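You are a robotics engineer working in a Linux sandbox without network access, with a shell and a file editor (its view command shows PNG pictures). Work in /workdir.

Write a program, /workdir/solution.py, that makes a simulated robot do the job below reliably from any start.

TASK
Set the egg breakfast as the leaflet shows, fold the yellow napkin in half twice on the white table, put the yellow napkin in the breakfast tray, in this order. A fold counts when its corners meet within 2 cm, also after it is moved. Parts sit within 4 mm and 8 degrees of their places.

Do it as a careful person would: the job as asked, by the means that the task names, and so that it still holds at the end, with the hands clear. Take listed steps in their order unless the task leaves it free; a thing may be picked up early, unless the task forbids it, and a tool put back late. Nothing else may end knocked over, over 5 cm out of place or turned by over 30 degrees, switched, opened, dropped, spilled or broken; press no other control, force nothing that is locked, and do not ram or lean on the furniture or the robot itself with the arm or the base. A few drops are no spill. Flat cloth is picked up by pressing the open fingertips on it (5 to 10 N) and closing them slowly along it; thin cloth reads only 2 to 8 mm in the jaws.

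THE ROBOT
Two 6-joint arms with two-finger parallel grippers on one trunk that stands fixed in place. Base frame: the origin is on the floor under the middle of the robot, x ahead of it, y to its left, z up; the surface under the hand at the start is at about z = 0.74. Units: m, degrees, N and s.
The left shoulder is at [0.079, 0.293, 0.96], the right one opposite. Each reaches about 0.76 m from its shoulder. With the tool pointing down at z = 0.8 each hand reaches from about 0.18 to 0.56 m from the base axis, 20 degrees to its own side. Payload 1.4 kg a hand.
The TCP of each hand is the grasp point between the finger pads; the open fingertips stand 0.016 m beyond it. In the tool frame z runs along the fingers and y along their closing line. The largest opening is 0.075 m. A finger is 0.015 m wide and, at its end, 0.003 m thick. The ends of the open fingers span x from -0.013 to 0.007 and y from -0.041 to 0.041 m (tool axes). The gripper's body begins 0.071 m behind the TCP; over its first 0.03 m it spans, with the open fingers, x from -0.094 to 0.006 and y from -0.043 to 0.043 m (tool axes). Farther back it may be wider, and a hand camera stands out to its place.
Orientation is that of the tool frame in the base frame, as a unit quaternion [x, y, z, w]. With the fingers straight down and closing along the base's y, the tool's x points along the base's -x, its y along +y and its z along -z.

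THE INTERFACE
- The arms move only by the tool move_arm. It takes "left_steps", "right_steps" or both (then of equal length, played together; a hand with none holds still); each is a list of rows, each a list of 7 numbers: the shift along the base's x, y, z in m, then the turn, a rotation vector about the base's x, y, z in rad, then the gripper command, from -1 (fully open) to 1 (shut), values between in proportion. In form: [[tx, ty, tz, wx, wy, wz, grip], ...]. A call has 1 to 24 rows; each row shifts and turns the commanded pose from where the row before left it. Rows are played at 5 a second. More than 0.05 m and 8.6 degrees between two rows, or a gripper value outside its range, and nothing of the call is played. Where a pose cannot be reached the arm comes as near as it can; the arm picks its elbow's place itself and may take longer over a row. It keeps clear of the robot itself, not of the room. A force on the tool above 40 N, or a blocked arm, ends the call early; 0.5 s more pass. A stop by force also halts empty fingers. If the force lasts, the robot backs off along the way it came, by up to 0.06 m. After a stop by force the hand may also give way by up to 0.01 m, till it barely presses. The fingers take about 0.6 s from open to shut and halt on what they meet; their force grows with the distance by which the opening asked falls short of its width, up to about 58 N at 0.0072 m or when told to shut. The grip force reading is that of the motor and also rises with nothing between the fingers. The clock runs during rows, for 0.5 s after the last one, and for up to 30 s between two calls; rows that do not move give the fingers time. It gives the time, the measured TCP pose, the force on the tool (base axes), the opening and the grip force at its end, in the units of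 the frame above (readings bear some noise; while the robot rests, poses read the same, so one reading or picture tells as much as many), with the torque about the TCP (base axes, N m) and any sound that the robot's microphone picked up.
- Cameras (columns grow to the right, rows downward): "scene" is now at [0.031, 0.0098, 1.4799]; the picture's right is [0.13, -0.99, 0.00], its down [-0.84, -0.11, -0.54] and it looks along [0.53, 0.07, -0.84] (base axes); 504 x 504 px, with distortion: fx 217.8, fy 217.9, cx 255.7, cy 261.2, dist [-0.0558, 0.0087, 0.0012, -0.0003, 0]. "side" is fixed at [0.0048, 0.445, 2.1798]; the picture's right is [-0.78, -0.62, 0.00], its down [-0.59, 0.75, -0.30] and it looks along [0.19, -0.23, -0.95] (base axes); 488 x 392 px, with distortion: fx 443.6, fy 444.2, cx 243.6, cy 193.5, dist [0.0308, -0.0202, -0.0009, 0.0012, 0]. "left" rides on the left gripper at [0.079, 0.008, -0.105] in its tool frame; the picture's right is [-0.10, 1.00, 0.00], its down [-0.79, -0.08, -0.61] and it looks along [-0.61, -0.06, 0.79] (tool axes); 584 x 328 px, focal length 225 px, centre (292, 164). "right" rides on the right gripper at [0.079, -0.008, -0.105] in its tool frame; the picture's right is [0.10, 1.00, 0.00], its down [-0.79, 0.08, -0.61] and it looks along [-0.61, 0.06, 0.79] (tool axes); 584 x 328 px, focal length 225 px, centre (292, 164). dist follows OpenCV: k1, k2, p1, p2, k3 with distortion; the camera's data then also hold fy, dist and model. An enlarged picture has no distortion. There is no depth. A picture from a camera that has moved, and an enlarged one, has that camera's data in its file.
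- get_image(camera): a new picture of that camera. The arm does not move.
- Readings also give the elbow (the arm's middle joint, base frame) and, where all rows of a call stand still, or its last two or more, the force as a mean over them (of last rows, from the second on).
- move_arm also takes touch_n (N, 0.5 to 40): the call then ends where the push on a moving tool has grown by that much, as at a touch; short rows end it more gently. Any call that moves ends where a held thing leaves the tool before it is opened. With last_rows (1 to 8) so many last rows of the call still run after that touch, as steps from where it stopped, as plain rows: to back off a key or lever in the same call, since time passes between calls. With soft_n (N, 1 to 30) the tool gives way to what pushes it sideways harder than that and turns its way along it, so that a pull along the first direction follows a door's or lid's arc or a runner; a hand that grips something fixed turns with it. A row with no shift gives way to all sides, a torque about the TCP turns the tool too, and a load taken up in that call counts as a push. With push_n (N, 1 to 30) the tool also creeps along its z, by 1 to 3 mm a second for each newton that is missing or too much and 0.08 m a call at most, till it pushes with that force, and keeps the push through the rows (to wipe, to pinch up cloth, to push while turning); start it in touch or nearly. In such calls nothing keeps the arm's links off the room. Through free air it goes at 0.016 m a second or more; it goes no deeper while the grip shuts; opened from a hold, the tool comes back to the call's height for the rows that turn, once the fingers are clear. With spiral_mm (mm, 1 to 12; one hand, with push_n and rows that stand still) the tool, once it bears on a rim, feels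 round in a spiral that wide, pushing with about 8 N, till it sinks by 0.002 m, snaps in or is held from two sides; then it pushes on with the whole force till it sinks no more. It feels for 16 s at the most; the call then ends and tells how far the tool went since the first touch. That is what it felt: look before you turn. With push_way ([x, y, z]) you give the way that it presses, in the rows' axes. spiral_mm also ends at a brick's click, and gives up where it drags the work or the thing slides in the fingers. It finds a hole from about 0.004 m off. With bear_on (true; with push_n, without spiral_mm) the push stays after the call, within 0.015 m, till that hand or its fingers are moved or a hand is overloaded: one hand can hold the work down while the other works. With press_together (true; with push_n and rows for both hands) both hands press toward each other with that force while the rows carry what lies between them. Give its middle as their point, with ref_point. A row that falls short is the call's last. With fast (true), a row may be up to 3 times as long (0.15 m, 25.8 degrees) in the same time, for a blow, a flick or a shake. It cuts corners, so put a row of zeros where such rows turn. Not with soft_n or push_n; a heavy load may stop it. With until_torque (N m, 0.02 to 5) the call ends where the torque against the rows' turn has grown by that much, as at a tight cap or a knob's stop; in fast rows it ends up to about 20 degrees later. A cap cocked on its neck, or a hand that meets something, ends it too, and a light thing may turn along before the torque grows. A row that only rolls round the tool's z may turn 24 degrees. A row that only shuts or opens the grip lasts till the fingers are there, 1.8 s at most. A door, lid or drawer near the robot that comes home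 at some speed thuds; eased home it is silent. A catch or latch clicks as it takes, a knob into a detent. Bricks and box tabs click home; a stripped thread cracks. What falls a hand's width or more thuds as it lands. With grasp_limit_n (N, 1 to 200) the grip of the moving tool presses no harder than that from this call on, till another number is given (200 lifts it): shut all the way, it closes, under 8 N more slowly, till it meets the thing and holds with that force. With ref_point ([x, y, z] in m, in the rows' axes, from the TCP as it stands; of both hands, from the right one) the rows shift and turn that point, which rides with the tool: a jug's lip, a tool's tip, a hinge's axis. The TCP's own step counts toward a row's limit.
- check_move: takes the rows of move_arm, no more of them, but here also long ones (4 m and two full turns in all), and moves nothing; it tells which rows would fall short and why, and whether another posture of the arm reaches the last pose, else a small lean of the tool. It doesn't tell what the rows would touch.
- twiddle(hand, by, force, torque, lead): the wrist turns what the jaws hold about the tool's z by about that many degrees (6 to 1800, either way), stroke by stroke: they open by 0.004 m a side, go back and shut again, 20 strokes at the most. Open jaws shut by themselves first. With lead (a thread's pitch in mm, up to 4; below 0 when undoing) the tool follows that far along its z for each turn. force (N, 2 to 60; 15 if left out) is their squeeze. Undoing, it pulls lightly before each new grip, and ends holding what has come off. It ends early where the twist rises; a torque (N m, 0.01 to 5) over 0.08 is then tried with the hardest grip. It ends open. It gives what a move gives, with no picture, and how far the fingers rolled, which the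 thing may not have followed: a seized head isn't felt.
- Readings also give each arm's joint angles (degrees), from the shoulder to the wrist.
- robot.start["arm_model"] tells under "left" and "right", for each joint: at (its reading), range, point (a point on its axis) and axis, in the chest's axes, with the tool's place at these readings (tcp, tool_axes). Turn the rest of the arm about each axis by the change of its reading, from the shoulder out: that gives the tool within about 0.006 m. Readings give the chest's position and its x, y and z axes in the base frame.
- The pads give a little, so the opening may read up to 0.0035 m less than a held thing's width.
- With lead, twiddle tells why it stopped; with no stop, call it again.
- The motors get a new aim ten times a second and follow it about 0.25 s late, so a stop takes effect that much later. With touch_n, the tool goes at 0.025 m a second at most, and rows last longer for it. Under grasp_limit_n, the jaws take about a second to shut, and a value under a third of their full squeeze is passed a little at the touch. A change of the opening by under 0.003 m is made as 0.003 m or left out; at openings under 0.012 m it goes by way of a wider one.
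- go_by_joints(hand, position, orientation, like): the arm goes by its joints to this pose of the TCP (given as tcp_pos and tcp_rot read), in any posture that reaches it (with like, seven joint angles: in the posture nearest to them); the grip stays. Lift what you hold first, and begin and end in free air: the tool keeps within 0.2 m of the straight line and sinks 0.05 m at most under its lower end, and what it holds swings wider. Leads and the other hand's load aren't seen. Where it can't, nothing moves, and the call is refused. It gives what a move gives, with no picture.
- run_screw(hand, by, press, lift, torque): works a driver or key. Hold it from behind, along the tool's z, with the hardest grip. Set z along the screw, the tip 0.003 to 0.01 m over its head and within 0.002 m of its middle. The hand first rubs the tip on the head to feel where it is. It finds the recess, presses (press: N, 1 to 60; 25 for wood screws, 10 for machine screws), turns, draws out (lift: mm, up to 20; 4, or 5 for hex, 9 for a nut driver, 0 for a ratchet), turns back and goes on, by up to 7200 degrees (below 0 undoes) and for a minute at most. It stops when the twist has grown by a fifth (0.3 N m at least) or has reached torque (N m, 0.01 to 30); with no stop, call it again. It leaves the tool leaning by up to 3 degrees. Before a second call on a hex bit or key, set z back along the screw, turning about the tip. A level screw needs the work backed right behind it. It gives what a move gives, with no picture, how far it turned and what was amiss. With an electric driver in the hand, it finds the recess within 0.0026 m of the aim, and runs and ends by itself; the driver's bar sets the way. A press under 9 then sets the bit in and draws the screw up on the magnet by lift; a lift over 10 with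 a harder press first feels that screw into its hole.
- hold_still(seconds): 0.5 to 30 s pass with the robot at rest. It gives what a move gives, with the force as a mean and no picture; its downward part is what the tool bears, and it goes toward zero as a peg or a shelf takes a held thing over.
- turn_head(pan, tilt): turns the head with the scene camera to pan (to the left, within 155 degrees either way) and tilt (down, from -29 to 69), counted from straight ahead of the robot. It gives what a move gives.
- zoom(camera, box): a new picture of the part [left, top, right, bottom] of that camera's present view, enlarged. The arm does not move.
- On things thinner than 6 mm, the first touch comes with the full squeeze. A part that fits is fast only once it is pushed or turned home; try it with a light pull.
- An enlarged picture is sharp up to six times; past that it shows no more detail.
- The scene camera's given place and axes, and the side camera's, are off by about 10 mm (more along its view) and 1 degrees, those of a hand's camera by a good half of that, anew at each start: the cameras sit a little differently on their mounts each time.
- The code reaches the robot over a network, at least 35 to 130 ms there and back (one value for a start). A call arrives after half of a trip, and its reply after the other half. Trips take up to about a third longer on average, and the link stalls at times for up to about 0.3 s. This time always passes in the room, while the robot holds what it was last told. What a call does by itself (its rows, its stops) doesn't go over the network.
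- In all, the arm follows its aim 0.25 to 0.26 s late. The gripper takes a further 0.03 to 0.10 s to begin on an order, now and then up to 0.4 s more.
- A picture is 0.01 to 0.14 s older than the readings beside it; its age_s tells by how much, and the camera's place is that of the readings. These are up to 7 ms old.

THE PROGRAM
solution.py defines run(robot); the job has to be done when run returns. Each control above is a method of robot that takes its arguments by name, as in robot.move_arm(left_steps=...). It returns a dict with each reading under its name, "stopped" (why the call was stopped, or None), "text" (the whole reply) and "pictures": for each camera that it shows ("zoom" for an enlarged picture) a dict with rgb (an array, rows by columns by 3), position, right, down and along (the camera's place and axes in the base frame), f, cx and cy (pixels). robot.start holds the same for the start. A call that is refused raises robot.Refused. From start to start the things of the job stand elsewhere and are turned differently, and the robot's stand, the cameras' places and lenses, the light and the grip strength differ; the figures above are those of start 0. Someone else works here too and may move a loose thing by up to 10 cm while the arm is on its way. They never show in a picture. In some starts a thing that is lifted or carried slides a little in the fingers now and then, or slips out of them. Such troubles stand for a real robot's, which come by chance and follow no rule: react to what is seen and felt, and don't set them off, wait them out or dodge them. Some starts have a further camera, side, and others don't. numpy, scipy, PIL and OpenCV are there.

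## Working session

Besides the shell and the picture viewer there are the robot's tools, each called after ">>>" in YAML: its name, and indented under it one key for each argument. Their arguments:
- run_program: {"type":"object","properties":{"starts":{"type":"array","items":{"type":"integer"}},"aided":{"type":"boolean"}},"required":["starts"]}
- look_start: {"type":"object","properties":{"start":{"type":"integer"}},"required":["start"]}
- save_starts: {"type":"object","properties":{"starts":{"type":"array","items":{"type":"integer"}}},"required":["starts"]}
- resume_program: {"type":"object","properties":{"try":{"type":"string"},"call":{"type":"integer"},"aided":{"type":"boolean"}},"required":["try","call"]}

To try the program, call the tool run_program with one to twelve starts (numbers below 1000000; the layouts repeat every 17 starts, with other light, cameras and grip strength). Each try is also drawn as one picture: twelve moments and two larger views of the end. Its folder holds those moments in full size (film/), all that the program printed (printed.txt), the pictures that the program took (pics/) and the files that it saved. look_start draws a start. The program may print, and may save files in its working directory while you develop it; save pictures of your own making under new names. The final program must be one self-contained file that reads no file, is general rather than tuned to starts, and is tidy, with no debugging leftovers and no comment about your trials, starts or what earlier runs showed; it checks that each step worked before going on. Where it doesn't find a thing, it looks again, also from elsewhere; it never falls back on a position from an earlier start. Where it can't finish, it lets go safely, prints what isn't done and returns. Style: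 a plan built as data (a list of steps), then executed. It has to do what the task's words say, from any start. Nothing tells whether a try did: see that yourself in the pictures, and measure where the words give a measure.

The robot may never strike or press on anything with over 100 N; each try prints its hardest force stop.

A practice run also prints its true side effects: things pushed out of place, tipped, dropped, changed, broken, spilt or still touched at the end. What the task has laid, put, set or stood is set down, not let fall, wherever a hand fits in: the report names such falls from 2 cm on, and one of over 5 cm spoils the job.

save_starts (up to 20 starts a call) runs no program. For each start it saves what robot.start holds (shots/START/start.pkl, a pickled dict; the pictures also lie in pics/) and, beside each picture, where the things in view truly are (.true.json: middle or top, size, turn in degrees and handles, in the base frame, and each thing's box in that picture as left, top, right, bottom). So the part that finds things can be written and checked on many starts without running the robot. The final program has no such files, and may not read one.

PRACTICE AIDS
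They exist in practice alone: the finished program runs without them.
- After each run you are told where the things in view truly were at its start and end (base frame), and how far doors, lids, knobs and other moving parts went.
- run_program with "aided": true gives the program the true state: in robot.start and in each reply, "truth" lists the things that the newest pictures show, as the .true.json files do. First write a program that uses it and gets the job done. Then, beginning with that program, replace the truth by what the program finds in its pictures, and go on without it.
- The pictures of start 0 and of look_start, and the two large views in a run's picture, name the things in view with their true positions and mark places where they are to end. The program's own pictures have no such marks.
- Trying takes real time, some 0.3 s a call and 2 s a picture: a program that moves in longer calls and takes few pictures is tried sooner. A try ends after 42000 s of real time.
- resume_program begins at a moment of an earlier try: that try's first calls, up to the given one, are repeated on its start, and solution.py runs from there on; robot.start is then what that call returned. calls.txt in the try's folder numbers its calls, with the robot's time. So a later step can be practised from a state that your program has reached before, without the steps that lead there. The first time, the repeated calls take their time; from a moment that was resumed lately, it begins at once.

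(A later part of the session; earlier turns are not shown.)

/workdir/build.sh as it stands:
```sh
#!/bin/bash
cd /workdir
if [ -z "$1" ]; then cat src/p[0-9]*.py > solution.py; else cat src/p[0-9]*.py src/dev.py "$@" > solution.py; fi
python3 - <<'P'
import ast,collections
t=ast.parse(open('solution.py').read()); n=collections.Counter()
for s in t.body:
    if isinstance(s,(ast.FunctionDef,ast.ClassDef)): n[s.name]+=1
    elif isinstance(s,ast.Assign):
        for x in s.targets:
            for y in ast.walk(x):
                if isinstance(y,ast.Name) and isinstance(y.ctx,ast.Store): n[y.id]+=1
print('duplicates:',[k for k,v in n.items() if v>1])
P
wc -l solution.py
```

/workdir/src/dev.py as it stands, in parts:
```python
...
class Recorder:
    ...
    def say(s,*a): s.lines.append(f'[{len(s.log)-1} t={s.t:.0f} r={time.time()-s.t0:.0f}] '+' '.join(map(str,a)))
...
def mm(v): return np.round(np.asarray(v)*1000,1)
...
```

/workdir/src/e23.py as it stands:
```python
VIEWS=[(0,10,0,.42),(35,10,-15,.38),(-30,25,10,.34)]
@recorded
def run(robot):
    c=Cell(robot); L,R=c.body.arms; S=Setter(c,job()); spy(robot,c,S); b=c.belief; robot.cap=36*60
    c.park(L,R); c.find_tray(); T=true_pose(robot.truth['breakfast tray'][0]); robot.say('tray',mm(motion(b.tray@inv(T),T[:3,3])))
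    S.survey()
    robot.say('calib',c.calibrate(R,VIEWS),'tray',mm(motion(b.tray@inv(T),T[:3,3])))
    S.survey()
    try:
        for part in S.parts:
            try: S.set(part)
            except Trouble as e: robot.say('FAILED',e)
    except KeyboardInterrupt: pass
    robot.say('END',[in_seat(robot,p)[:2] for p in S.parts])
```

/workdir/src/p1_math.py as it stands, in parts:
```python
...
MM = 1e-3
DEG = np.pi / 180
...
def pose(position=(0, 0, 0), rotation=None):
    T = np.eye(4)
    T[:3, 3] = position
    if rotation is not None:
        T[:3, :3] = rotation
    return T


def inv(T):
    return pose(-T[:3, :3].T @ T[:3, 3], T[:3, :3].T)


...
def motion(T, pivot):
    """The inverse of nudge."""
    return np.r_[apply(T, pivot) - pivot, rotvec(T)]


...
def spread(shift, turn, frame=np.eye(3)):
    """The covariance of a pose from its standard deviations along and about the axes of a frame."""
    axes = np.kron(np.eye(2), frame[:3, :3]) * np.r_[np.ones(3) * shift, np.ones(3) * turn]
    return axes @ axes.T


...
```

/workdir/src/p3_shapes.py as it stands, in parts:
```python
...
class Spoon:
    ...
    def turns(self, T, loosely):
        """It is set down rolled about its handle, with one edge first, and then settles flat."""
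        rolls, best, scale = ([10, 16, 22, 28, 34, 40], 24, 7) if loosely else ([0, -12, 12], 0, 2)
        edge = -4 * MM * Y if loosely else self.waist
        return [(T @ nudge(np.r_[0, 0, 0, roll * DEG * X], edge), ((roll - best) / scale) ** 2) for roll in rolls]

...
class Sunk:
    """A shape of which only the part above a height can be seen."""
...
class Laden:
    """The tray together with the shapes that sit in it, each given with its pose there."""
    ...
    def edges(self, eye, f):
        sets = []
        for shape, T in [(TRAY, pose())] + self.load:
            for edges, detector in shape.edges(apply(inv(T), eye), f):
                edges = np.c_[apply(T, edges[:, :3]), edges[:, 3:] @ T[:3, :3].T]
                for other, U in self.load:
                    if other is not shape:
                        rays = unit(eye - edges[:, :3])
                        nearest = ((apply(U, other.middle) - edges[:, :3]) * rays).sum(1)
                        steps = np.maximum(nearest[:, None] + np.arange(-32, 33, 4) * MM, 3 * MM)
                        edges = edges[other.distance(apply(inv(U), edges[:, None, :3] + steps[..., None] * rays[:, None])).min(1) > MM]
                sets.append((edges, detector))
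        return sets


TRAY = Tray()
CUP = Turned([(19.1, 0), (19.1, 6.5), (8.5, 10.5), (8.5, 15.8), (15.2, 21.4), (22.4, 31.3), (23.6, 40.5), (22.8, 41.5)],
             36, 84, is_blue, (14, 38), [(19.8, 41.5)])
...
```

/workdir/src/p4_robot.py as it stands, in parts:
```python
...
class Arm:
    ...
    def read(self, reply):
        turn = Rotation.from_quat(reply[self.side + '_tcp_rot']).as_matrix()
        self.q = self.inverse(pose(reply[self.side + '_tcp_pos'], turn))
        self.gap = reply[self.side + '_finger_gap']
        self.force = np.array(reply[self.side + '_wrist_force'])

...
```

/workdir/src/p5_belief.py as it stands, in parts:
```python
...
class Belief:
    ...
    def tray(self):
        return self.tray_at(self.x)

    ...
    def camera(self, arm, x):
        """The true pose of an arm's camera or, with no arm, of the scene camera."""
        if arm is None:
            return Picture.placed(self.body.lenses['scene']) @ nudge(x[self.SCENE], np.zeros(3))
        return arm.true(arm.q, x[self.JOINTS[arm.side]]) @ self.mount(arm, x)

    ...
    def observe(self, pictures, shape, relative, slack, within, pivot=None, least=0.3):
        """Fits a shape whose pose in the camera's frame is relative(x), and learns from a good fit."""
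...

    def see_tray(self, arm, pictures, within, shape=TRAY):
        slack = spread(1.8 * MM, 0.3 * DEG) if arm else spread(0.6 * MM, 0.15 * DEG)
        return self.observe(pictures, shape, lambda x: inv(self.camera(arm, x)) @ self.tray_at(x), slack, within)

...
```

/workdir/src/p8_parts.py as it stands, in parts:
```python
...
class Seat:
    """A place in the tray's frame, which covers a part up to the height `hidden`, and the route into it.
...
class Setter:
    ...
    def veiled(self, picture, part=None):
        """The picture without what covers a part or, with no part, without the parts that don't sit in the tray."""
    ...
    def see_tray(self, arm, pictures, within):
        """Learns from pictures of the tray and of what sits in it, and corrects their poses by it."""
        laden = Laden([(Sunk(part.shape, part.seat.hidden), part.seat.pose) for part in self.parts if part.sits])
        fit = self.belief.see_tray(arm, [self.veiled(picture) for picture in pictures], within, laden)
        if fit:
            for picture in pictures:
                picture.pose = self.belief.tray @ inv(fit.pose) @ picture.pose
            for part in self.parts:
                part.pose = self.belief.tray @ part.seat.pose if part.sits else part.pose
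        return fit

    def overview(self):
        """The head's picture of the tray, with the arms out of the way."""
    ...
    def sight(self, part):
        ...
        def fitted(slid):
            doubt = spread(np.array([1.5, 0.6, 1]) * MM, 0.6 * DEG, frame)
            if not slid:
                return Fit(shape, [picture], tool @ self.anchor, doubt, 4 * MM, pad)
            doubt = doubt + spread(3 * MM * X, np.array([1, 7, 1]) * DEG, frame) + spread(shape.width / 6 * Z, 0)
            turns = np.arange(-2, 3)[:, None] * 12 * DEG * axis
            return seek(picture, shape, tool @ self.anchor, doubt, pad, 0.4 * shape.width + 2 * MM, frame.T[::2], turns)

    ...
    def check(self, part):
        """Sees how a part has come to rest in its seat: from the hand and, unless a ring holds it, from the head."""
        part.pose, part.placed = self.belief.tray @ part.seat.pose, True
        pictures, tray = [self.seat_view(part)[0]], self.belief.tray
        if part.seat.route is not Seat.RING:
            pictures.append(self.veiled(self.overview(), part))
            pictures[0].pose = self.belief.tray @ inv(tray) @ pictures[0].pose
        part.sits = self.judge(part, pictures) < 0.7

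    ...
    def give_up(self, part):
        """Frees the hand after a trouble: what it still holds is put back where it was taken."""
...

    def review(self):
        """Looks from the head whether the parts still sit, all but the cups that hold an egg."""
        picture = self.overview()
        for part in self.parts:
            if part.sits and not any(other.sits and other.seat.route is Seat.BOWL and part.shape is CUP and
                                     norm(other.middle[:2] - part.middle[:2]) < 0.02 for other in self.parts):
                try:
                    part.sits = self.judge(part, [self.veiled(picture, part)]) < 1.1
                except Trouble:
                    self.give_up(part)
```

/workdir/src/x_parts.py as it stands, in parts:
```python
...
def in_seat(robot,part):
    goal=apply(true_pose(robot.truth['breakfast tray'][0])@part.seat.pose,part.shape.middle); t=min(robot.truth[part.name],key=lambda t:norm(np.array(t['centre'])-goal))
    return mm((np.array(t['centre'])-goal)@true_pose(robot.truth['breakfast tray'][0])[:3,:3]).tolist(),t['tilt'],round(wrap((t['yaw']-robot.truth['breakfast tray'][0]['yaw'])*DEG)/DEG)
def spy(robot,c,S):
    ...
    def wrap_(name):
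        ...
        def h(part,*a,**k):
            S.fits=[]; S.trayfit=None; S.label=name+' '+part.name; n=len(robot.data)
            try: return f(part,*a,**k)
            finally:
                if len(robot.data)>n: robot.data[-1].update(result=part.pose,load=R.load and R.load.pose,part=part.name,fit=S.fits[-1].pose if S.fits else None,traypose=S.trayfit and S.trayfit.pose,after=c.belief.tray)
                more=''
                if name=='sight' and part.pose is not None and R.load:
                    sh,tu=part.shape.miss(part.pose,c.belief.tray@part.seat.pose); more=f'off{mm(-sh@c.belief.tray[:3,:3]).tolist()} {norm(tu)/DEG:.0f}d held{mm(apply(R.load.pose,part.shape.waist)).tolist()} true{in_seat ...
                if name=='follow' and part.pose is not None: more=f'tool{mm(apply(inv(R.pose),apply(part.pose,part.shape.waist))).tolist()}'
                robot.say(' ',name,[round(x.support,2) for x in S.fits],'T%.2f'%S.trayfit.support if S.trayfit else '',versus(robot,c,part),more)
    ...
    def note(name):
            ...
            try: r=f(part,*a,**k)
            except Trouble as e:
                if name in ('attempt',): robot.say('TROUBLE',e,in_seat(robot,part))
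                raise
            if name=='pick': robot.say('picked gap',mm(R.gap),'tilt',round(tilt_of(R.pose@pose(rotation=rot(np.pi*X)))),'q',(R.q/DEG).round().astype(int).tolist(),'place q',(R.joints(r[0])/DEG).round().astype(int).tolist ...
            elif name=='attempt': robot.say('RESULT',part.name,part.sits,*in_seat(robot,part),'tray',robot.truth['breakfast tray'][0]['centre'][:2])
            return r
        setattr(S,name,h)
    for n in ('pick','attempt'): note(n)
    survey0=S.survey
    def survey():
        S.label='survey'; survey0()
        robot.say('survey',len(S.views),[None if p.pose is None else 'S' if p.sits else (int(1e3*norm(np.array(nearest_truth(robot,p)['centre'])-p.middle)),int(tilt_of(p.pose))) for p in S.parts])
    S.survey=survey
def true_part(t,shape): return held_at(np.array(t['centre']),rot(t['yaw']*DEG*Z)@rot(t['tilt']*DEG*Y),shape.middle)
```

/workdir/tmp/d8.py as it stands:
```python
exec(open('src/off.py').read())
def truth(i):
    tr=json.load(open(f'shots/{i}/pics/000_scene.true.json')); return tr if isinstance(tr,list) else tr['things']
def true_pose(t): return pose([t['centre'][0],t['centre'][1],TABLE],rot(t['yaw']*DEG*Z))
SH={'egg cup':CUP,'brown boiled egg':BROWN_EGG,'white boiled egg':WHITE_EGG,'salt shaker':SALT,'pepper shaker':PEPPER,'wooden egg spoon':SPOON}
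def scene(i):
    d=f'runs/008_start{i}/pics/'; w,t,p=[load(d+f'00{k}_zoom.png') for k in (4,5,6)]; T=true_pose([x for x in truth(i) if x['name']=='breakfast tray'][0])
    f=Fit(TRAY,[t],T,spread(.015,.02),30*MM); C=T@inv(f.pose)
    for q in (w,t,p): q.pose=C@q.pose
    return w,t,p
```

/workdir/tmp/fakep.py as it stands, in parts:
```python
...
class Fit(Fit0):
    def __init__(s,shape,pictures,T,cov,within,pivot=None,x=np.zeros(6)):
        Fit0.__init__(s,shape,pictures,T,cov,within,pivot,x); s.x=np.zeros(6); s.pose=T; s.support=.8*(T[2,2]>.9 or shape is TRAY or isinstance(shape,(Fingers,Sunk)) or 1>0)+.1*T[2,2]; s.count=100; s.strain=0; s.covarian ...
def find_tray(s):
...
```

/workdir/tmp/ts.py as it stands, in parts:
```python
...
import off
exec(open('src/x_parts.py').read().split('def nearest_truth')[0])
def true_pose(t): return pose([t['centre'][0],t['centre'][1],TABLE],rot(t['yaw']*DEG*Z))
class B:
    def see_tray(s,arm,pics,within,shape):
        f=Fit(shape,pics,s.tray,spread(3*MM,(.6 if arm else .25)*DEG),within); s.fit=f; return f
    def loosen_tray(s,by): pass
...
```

```bash
cd /workdir && python3 - <<'E'
p='src/p8_parts.py'; s=open(p).read()
def rep(a,b,n=1):
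    global s
    assert s.count(a)>=1,a
    s=s.replace(a,b)
rep('''            doubt = doubt + spread(3 * MM * X, np.array([1, 7, 1]) * DEG, frame) + spread(shape.width / 6 * Z, 0)
            turns = np.arange(-2, 3)[:, None] * 12 * DEG * axis
''','''            swing = 0 if isinstance(shape, Egg) else 7 * DEG
            doubt = doubt + spread(np.array([3, 0, 1.5]) * MM, [DEG, swing, DEG], frame) + spread(shape.width / 6 * Z, 0)
            turns = np.unique(np.arange(-2, 3) * 1.7 * swing)[:, None] * axis
''')
rep("part.sits = self.judge(part, pictures) < 0.7","part.sits = self.judge(part, pictures) < (0.72 if part.seat.route is Seat.BOWL else 0.88)")
open(p,'w').write(s)
p='src/x_parts.py'; s=open(p).read()
rep("+(' IN' if a else '')","")
rep("    for n in ('pick','attempt'): note(n)","""    for n in ('pick','attempt'): note(n)
    ins=S.insert; jd=S.judge
    def insert(part,aim,bias):
        h=ins(part,aim,bias); robot.say('  insert',mm(bias),'high',mm(h),*in_seat(robot,part)); return h
    def judge(part,pics):
        v=jd(part,pics); robot.say('  judge',part.name[:6],round(v,2),(motion(inv(c.belief.tray@part.seat.pose)@part.pose,part.shape.middle)*[1e3,1e3,1e3,57,57,57]).round(1).tolist(),*in_seat(robot,part)); return v
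    S.insert=insert; S.judge=judge""")
open(p,'w').write(s)
p='src/e23.py'; s=open(p).read()
rep("    except KeyboardInterrupt: pass","        S.review()\n    except KeyboardInterrupt: pass")
open(p,'w').write(s)
E
sed -n 100,105p src/p1_math.py; A="85 87 88 89 91 93 94 95 98 99 100 101"; python3 tmp/ts.py 026 review $A > tmp/o1 2>&1 & N=3000 python3 tmp/fakep.py src/e23.py 13 > tmp/o2 2>&1; wait; cat tmp/o1; cut -c1-150 tmp/o2 | tail -32
```

```text
def spread(shift, turn, frame=np.eye(3)):
    """The covariance of a pose from its standard deviations along and about the axes of a frame."""
    axes = np.kron(np.eye(2), frame[:3, :3]) * np.r_[np.ones(3) * shift, np.ones(3) * turn]
    return axes @ axes.T

85 5 0.82
85 141 0.76 egg c 0.19/0 egg c 0.18/0 salt  0.17/0 peppe 0.15/0
85 288 0.75 egg c 0.24/0 egg c 0.17/0 salt  0.19/0 peppe 0.15/0 brown 1.25/10
85 316 0.74 egg c 0.20/0 egg c 0.18/0 salt  0.18/0 peppe 0.14/0 brown 1.24/10
85 362 0.75 egg c 0.19/0 egg c 0.17/0 salt  0.18/0 peppe 0.15/0 brown 1.24/10
87 5 0.71
87 163 0.68 egg c 0.27/0 egg c 0.27/0 salt  0.12/0
87 170 0.68 egg c 0.30/0 egg c 0.27/0 salt  0.17/0
87 338 0.66 egg c 0.16/0 egg c 0.27/0 salt  0.18/0 peppe 0.13/0 brown 1.05/7
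87 368 0.66 egg c 0.11/0 egg c 0.27/0 salt  0.17/0 peppe 0.13/0 brown 1.05/7
88 5 0.71
88 28 0.70
88 146 0.68 egg c 0.28/0 egg c 0.29/0
88 242 0.65 egg c 0.27/0 egg c 0.26/0 salt  0.18/0 peppe 0.20/0
88 293 0.65 egg c 0.25/0 egg c 0.28/0 salt  0.18/0 peppe 0.20/0
88 353 0.66 egg c 0.26/0 egg c 0.27/0 salt  0.18/0 peppe 0.19/0
89 5 0.74
89 134 0.69 egg c 0.22/0 egg c 0.24/0 salt  0.15/0 peppe 0.19/0
89 167 0.69 egg c 0.21/0 egg c 0.22/0 salt  0.15/0 peppe 0.20/0
89 238 0.69 egg c 0.21/0 egg c 0.23/0 salt  0.17/0 peppe 0.21/0
89 277 0.69 egg c 0.19/0 egg c 0.22/0 salt  0.16/0 peppe 0.21/0
89 307 0.69 egg c 0.20/0 egg c 0.23/0 salt  0.17/0 peppe 0.20/0
89 340 0.68 egg c 0.24/0 egg c 0.23/0 salt  0.14/0 peppe 0.22/0
91 5 0.74
91 21 0.74
91 150 0.71 egg c 0.21/0 egg c 0.22/0 salt  0.15/0
91 216 0.69 egg c 0.19/0 egg c 0.19/0 salt  0.10/0 peppe 0.20/0
91 249 0.69 egg c 0.20/0 egg c 0.21/0 salt  0.10/0 peppe 0.19/0
91 306 0.68 egg c 0.18/0 egg c 0.22/0 salt  0.12/0 peppe 0.17/0 brown 0.97/9
91 341 0.68 egg c 0.10/0 egg c 0.19/0 salt  0.10/0 peppe 0.17/0 brown 0.98/9
91 352 0.67 egg c 0.21/0 egg c 0.19/0 salt  0.11/0 peppe 0.18/0 brown 0.98/9
93 5 0.83
93 159 0.82 egg c 0.25/0
93 301 0.77 egg c 0.24/0 egg c 0.18/0 salt  0.24/0
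94 5 0.71
94 193 0.67 egg c 0.27/0 egg c 0.27/0 salt  0.07/0 peppe 0.15/0
94 243 0.66 egg c 0.27/0 egg c 0.30/0 salt  0.06/0 peppe 0.13/0
94 294 0.67 egg c 0.25/0 egg c 0.29/0 salt  0.07/0 peppe 0.13/0
94 344 0.67 egg c 0.26/0 egg c 0.28/0 salt  0.04/0 peppe 0.13/0
95 5 0.74
95 123 0.69 egg c 0.26/0 egg c 0.24/0
95 193 0.71 egg c 0.22/0 egg c 0.21/0
95 360 0.69 egg c 0.37/0 egg c 0.21/0 salt  0.10/0 peppe 0.10/0 brown 0.05/2
98 5 0.65
98 121 0.68 egg c 0.08/0 egg c 0.20/0 salt  0.18/0 peppe 0.33/0
98 310 0.63 egg c 0.23/0 egg c 0.35/0 salt  0.18/0 peppe 0.31/0 brown 2.44/24
99 5 0.62
99 186 0.58 egg c 0.24/0 egg c 0.15/0 salt  0.37/0 peppe 0.37/0
99 247 0.58 egg c 0.26/0 egg c 0.16/0 salt  0.36/0 peppe 0.38/0
99 313 0.59 egg c 0.26/0 egg c 0.16/0 salt  0.36/0 peppe 0.38/0
99 374 0.59 egg c 0.21/0 egg c 0.16/0 salt  0.36/0 peppe 0.40/0
100 5 0.70
100 159 0.66 egg c 0.22/0 egg c 0.26/0 salt  0.13/0 peppe 0.16/0
100 418 0.61 egg c 0.43/0 egg c 0.22/0 salt  0.09/0 peppe 0.23/0 brown 0.31/5
101 5 0.70
101 47 0.69 egg c 0.30/0
Traceback (most recent call last):
  File "<string>", line 26, in run
  File "<string>", line 7, in run
  File "<string>", line 1285, in calibrate
  File "<string>", line 32, in see1
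  File "<string>", line 1072, in see_tray
  File "<string>", line 1064, in observe
  File "/workdir/tmp/fakep.py", line 30, in __init__
    Fit0.__init__(s,shape,pictures,T,cov,within,pivot,x); s.x=np.zeros(6); s.pose=T; s.support=.8*(T[2,2]>.9 or shape is TRAY or isinstance(shape,(Fin
    ~~~~~~~~~~~~~^^^^^^^^^^^^^^^^^^^^^^^^^^^^^^^^^^^^^^^
  File "<string>", line 342, in __init__
AttributeError: 'slice' object has no attribute 'edges'

13 [1 t=5 r=1] tray [-0.  0.  0.  0.  0.  0.]
[3 t=5 r=1] survey 2 [(0, 0), (0, 0), (0, 0), (0, 0), (0, 0), (0, 0), (0, 0)]
```

```bash
cd /workdir && python3 - <<'E'
def rep(a,b,n=1):
    global s
    assert s.count(a)>=1,a
    s=s.replace(a,b)
p='src/p5_belief.py'; s=open(p).read()
rep("def see_tray(self, arm, pictures, within, shape=TRAY):","def see_tray(self, arm, pictures, within, load=()):")
rep("return self.observe(pictures, shape, lambda x: inv(self.camera(arm, x))","return self.observe(pictures, Laden(load), lambda x: inv(self.camera(arm, x))")
open(p,'w').write(s)
p='src/p3_shapes.py'; s=open(p).read()
rep("for shape, T in [(TRAY, pose())] + self.load:","for shape, T in [(TRAY, pose()), *self.load]:")
open(p,'w').write(s)
p='src/p8_parts.py'; s=open(p).read()
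rep("laden = Laden([(Sunk(part.shape, part.seat.hidden), part.seat.pose) for part in self.parts if part.sits])","load = [(Sunk(part.shape, part.seat.hidden), part.seat.pose) for part in self.parts if part.sits]")
rep("within, laden)","within, load)")
i=s.index("    def review(self)")
s=s[:i]+'''    def review(self):
        """Looks from the head whether the parts still sit; the eggs stand for their cups."""
        picture = self.overview()
        for part in self.parts:
            if part.sits and part.shape is not CUP:
                try:
                    part.sits = self.judge(part, [self.veiled(picture, part)]) < 1
                except Trouble:
                    self.give_up(part)
'''
open(p,'w').write(s)
p='tmp/ts.py'; s=open(p).read(); rep("f=Fit(shape,pics","f=Fit(Laden(shape),pics"); open(p,'w').write(s)
p='tmp/fakep.py'; s=open(p).read(); rep("(Fingers,Sunk)","(Fingers,Sunk,Laden)"); open(p,'w').write(s)
E
N=9000 python3 tmp/fakep.py src/e23.py 13 > tmp/o2 2>&1 & N=9000 python3 tmp/fakep.py src/e23.py 8 > tmp/o1 2>&1; wait; grep -h "Trace\|File\|Error\|picked\|RESULT\|TROUBLE\|END\|insert" tmp/o2 tmp/o1| cut -c1-140; cat tmp/pl.py
```

```text
[21 t=31 r=5] picked gap 46.2 tilt 20 q [-4, 14, 138, 8, 1, -4] place q [22, 6, 147, 14, 15, -48] 
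[28 t=41 r=5]   insert 0 high -0.0 [-125.0, -72.5, -1.8] 0 153
[32 t=44 r=5] RESULT egg cup True [-125.0, -72.5, -1.8] 0 153 tray [0.41, -0.108]
[41 t=55 r=8] picked gap 46.2 tilt 28 q [-22, 32, 113, 6, -1, 1] place q [51, 18, 135, -1, 4, -8] 
[49 t=68 r=8]   insert 0 high 0.0 [-293.0, -72.5, -1.8] 0 153
[53 t=72 r=9] RESULT egg cup True [-293.0, -72.5, -1.8] 0 153 tray [0.41, -0.108]
[62 t=82 r=11] picked gap 30.7 tilt 20 q [-3, 44, 88, 27, 1, -3] place q [35, 10, 143, 9, 8, -24] 
[69 t=92 r=12]   insert 0 high -0.0 [-193.0, -245.2, -1.3] 0 176
[73 t=95 r=12] RESULT salt shaker True [-193.0, -245.2, -1.3] 0 176 tray [0.41, -0.108]
[82 t=105 r=15] picked gap 30.4 tilt 28 q [-11, 40, 98, 13, 0, 1] place q [43, 11, 144, -3, 8, -16] 
[89 t=115 r=16]   insert 0 high -0.0 [-314.9, -240.8, -1.3] 0 176
[93 t=118 r=16] RESULT pepper shaker True [-314.9, -240.8, -1.3] 0 176 tray [0.41, -0.108]
[102 t=129 r=19] picked gap 41.2 tilt 20 q [-33, 31, 115, 14, -1, 3] place q [24, 0, 148, 12, 4, -11] 
[110 t=138 r=20]   insert 0 high -0.0 [-320.8, -93.6, -32.8] 0 65
[116 t=146 r=21] RESULT brown boiled egg True [-320.8, -93.6, -32.8] 0 65 tray [0.41, -0.108]
[124 t=156 r=23] picked gap 41.2 tilt 28 q [-4, 27, 122, 2, 2, -3] place q [51, 15, 133, 4, 4, -8] 
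[131 t=164 r=24]   insert 0 high -0.0 [-299.4, -170.3, -24.8] 0 176
[137 t=173 r=25] RESULT white boiled egg True [-299.4, -170.3, -24.8] 0 176 tray [0.41, -0.108]
[145 t=182 r=27] picked gap 9.0 tilt 12 q [-14, 15, 142, 20, -12, 78] place q [32, 40, 102, 46, 18, -60] 
[154 t=199 r=29]   insert 0 high -0.1 [-238.9, 41.6, -2.5] 0 176
[162 t=212 r=30] RESULT wooden egg spoon True [-238.9, 41.6, -2.5] 0 176 tray [0.41, -0.108]
[163 t=212 r=30] END [([-125.0, -72.5, -1.8], 0), ([-293.0, -72.5, -1.8], 0), ([-193.0, -245.2, -1.3], 0), ([-314.9, -240.8, -1.3], 0), ([-3
[22 t=34 r=5] picked gap 46.2 tilt 51 q [17, 21, 151, -39, -22, 19] place q [31, 68, 55, 5, 4, -3] 
[30 t=45 r=5]   insert 0 high -0.0 [305.6, -197.3, -1.8] 0 12
[34 t=49 r=5] RESULT egg cup True [305.6, -197.3, -1.8] 0 12 tray [0.491, -0.028]
[43 t=59 r=7] picked gap 46.2 tilt 35 q [-2, 19, 137, -12, 1, -2] place q [19, 58, 65, 21, -4, 5] 
[51 t=70 r=8]   insert 0 high -0.0 [137.6, -197.3, -1.8] 0 12
[55 t=74 r=8] RESULT egg cup True [137.6, -197.3, -1.8] 0 12 tray [0.491, -0.028]
[64 t=83 r=10] picked gap 30.7 tilt 41 q [8, 40, 105, -6, 3, -3] place q [26, 67, 51, 21, 7, -8] 
[71 t=92 r=10]   insert 0 high -0.0 [217.9, -50.7, -1.3] 0 12
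[75 t=96 r=11] RESULT salt shaker True [217.9, -50.7, -1.3] 0 12 tray [0.491, -0.028]
[84 t=105 r=13] picked gap 30.4 tilt 41 q [1, 41, 104, -6, -1, 1] place q [18, 67, 50, 30, 26, -34] 
[91 t=114 r=14]   insert 0 high -0.0 [230.3, -37.2, -1.3] 0 12
[95 t=118 r=15] RESULT pepper shaker True [230.3, -37.2, -1.3] 0 12 tray [0.491, -0.028]
[108 t=135 r=17] picked gap 41.2 tilt 51 q [-13, 36, 129, -36, 10, -8] place q [31, 66, 56, 7, 4, -3] 
[116 t=145 r=19]   insert 0 high -0.0 [432.4, -94.5, -37.8] 76 122
[123 t=156 r=20] RESULT brown boiled egg True [432.4, -94.5, -37.8] 76 122 tray [0.491, -0.028]
[131 t=166 r=22] picked gap 41.2 tilt 35 q [8, 31, 120, -6, 2, -3] place q [19, 57, 64, 24, -4, 5] 
[138 t=174 r=24]   insert 0 high -0.0 [121.8, -124.0, -24.8] 0 12
[144 t=183 r=25] RESULT white boiled egg True [121.8, -124.0, -24.8] 0 12 tray [0.491, -0.028]
[153 t=196 r=26] picked gap 9.0 tilt 12 q [3, 22, 131, 28, 12, -96] place q [31, 67, 48, 44, 1, -57] 
[161 t=207 r=28]   insert 0 high -0.0 [271.4, -213.8, -2.5] 0 12
[169 t=220 r=29] RESULT wooden egg spoon True [271.4, -213.8, -2.5] 0 12 tray [0.491, -0.028]
[170 t=220 r=29] END [([305.6, -197.3, -1.8], 0), ([137.6, -197.3, -1.8], 0), ([217.9, -50.7, -1.3], 0), ([230.3, -37.2, -1.3], 0), ([432.4,
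# plan check for all layouts
exec(open('tmp/d8.py').read()); exec(open('src/dev.py').read()); exec(open('src/x_parts.py').read())
def cell(i):
    class R_: start=pickle.load(open(f'shots/{i}/start.pkl','rb'))
    c=Cell(R_); S=Setter(c,job()); tr=truth(i); c.belief.put_tray(true_pose([x for x in tr if x['name']=='breakfast tray'][0])); c.backdrop.pose=pose(c.belief.tray[:3,3]+.177*X); used=[]
    for p in S.parts:
        t=[x for x in tr if x['name']==p.name and x not in used][0]; used.append(t); p.pose=true_part(t,p.shape)
    return c,S
def solve(c,S,p):
    a=S.arm; out=[]
    for k in range(6):
        try: g,U,seating=S.plan(p,S.ways(p,S.seatings(p),True))
        except Trouble as e: out.append('NONE'); break
        hold=inv(p.pose)@g; tau=np.arctan2(hold[:3,2]@np.cross(hold[:3,1],Z),-hold[2,2])/DEG; T=U@inv(hold)
        if p.home is None and p.seat.route is Seat.RING and p.pose[2,2]>.9: p.home=p.pose[:3,3]
        out.append(f"{'' if seating else 'via'}t{tau:.0f} m{a.margin(g)/DEG:.0f},{a.margin(U)/DEG:.0f} c{c.clearance(a,g,S.opening(p),[p],p.shape is SPOON)*1e3:.0f},{c.clearance(a,U,S.opening(p),[p])*1e3:.0f}"+(f" r{tilt_of(T):.0f}" if tilt_of(T)>3 else ''))
        p.pose=T
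        if not seating and T[2,2]>.8 and p.shape is not SPOON: p.pose=pose(T[:3,3]*[1,1,0]+.745*Z)
        if seating and (T[2,2]>.99 or p.shape is SPOON): break
    p.pose=c.belief.tray@p.seat.pose; p.placed=p.sits=True
    return ' > '.join(out)
if __name__=='__main__':
  for i in map(int,sys.argv[1:]):
    c,S=cell(i); t0=time.time(); out=[solve(c,S,p) for p in S.parts]
    print(i,round(time.time()-t0),' | '.join(out),flush=True)
```

```bash
cd /workdir && (python3 tmp/pl.py 0 1 2 3 4 5 6 7 8 > tmp/o1 2>&1 & python3 tmp/pl.py 9 10 11 12 13 14 15 16 > tmp/o2 2>&1; wait; cat tmp/o1 tmp/o2 | awk -F'|' '{split($1,a," "); print a[1],"|",$5,"|",$6,"|",$7}')
```

```text
0 |  t46 m39,34 c18,7  |  t28 m54,42 c26,7  |  t12 m31,39 c90,5 r16
1 |  t41 m42,33 c26,7  |  t28 m39,49 c18,7  |  t12 m30,47 c89,5 r16
2 |  t41 m57,29 c12,7  |  t35 m61,29 c26,7  |  t12 m40,15 c82,5 r16
3 |  t46 m28,33 c22,7  |  t35 m64,31 c26,7  |  t12 m24,34 c62,5 r16
4 |  t28 m48,35 c18,7  |  t28 m45,67 c26,7  |  t12 m24,59 c91,5 r16
5 |  t35 m62,25 c18,7  |  t28 m55,38 c26,7  |  t12 m18,47 c81,5 r16
6 |  t28 m65,25 c26,7  |  t28 m48,47 c18,7  |  t12 m41,9 c83,5 r16
7 |  t35 m52,40 c12,7  |  t28 m58,46 c26,7  |  t12 m14,44 c79,5 r16
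8 |  t61 m20,45 c4,7  |  t35 m45,40 c26,7  |  t12 m19,24 c99,5 r16
9 |  t46 m32,28 c18,7  |  t35 m68,32 c18,7  |  t12 m15,31 c86,5 r16
10 |  t41 m58,35 c18,7  |  t35 m59,38 c22,7  |  t12 m52,13 c83,5 r16
11 |  t28 m27,27 c18,7  |  t28 m44,62 c18,7  |  t12 m19,56 c99,5 r16
12 |  t35 m52,34 c26,7  |  t28 m41,50 c22,7  |  t12 m16,52 c95,5 r16
13 |  t20 m50,17 c18,7  |  t28 m43,32 c26,7  |  t12 m23,40 c40,5 r16
14 |  t68 m17,11 c11,7  |  t28 m44,50 c18,7  |  t12 m29,26 c36,5 r16
15 |  t28 m50,50 c18,7  |  t28 m39,68 c26,7  |  t12 m11,51 c75,5 r16
16 |  t35 m61,41 c11,7  |  t28 m63,36 c26,7  |  t12 m46,17 c82,5 r16
```

```bash
cd /workdir && sed -i 's/rolls, best, scale = (\[10, 16, 22, 28, 34, 40\], 24, 7)/rolls, best, scale = ([14, 21, 27, 33, 39], 25, 4)/' src/p3_shapes.py && python3 tmp/pl.py 2 6 13 14 | awk -F'|' '{split($1,a," "); print a[1],"|",$7}' && ./build.sh src/x_parts.py src/e23.py
```

```text
2 |  t12 m40,15 c82,4 r21
6 |  t12 m41,9 c83,4 r21
13 |  t12 m23,33 c40,4 r21
14 |  t12 m29,18 c36,4 r21
duplicates: []
1906 solution.py
```

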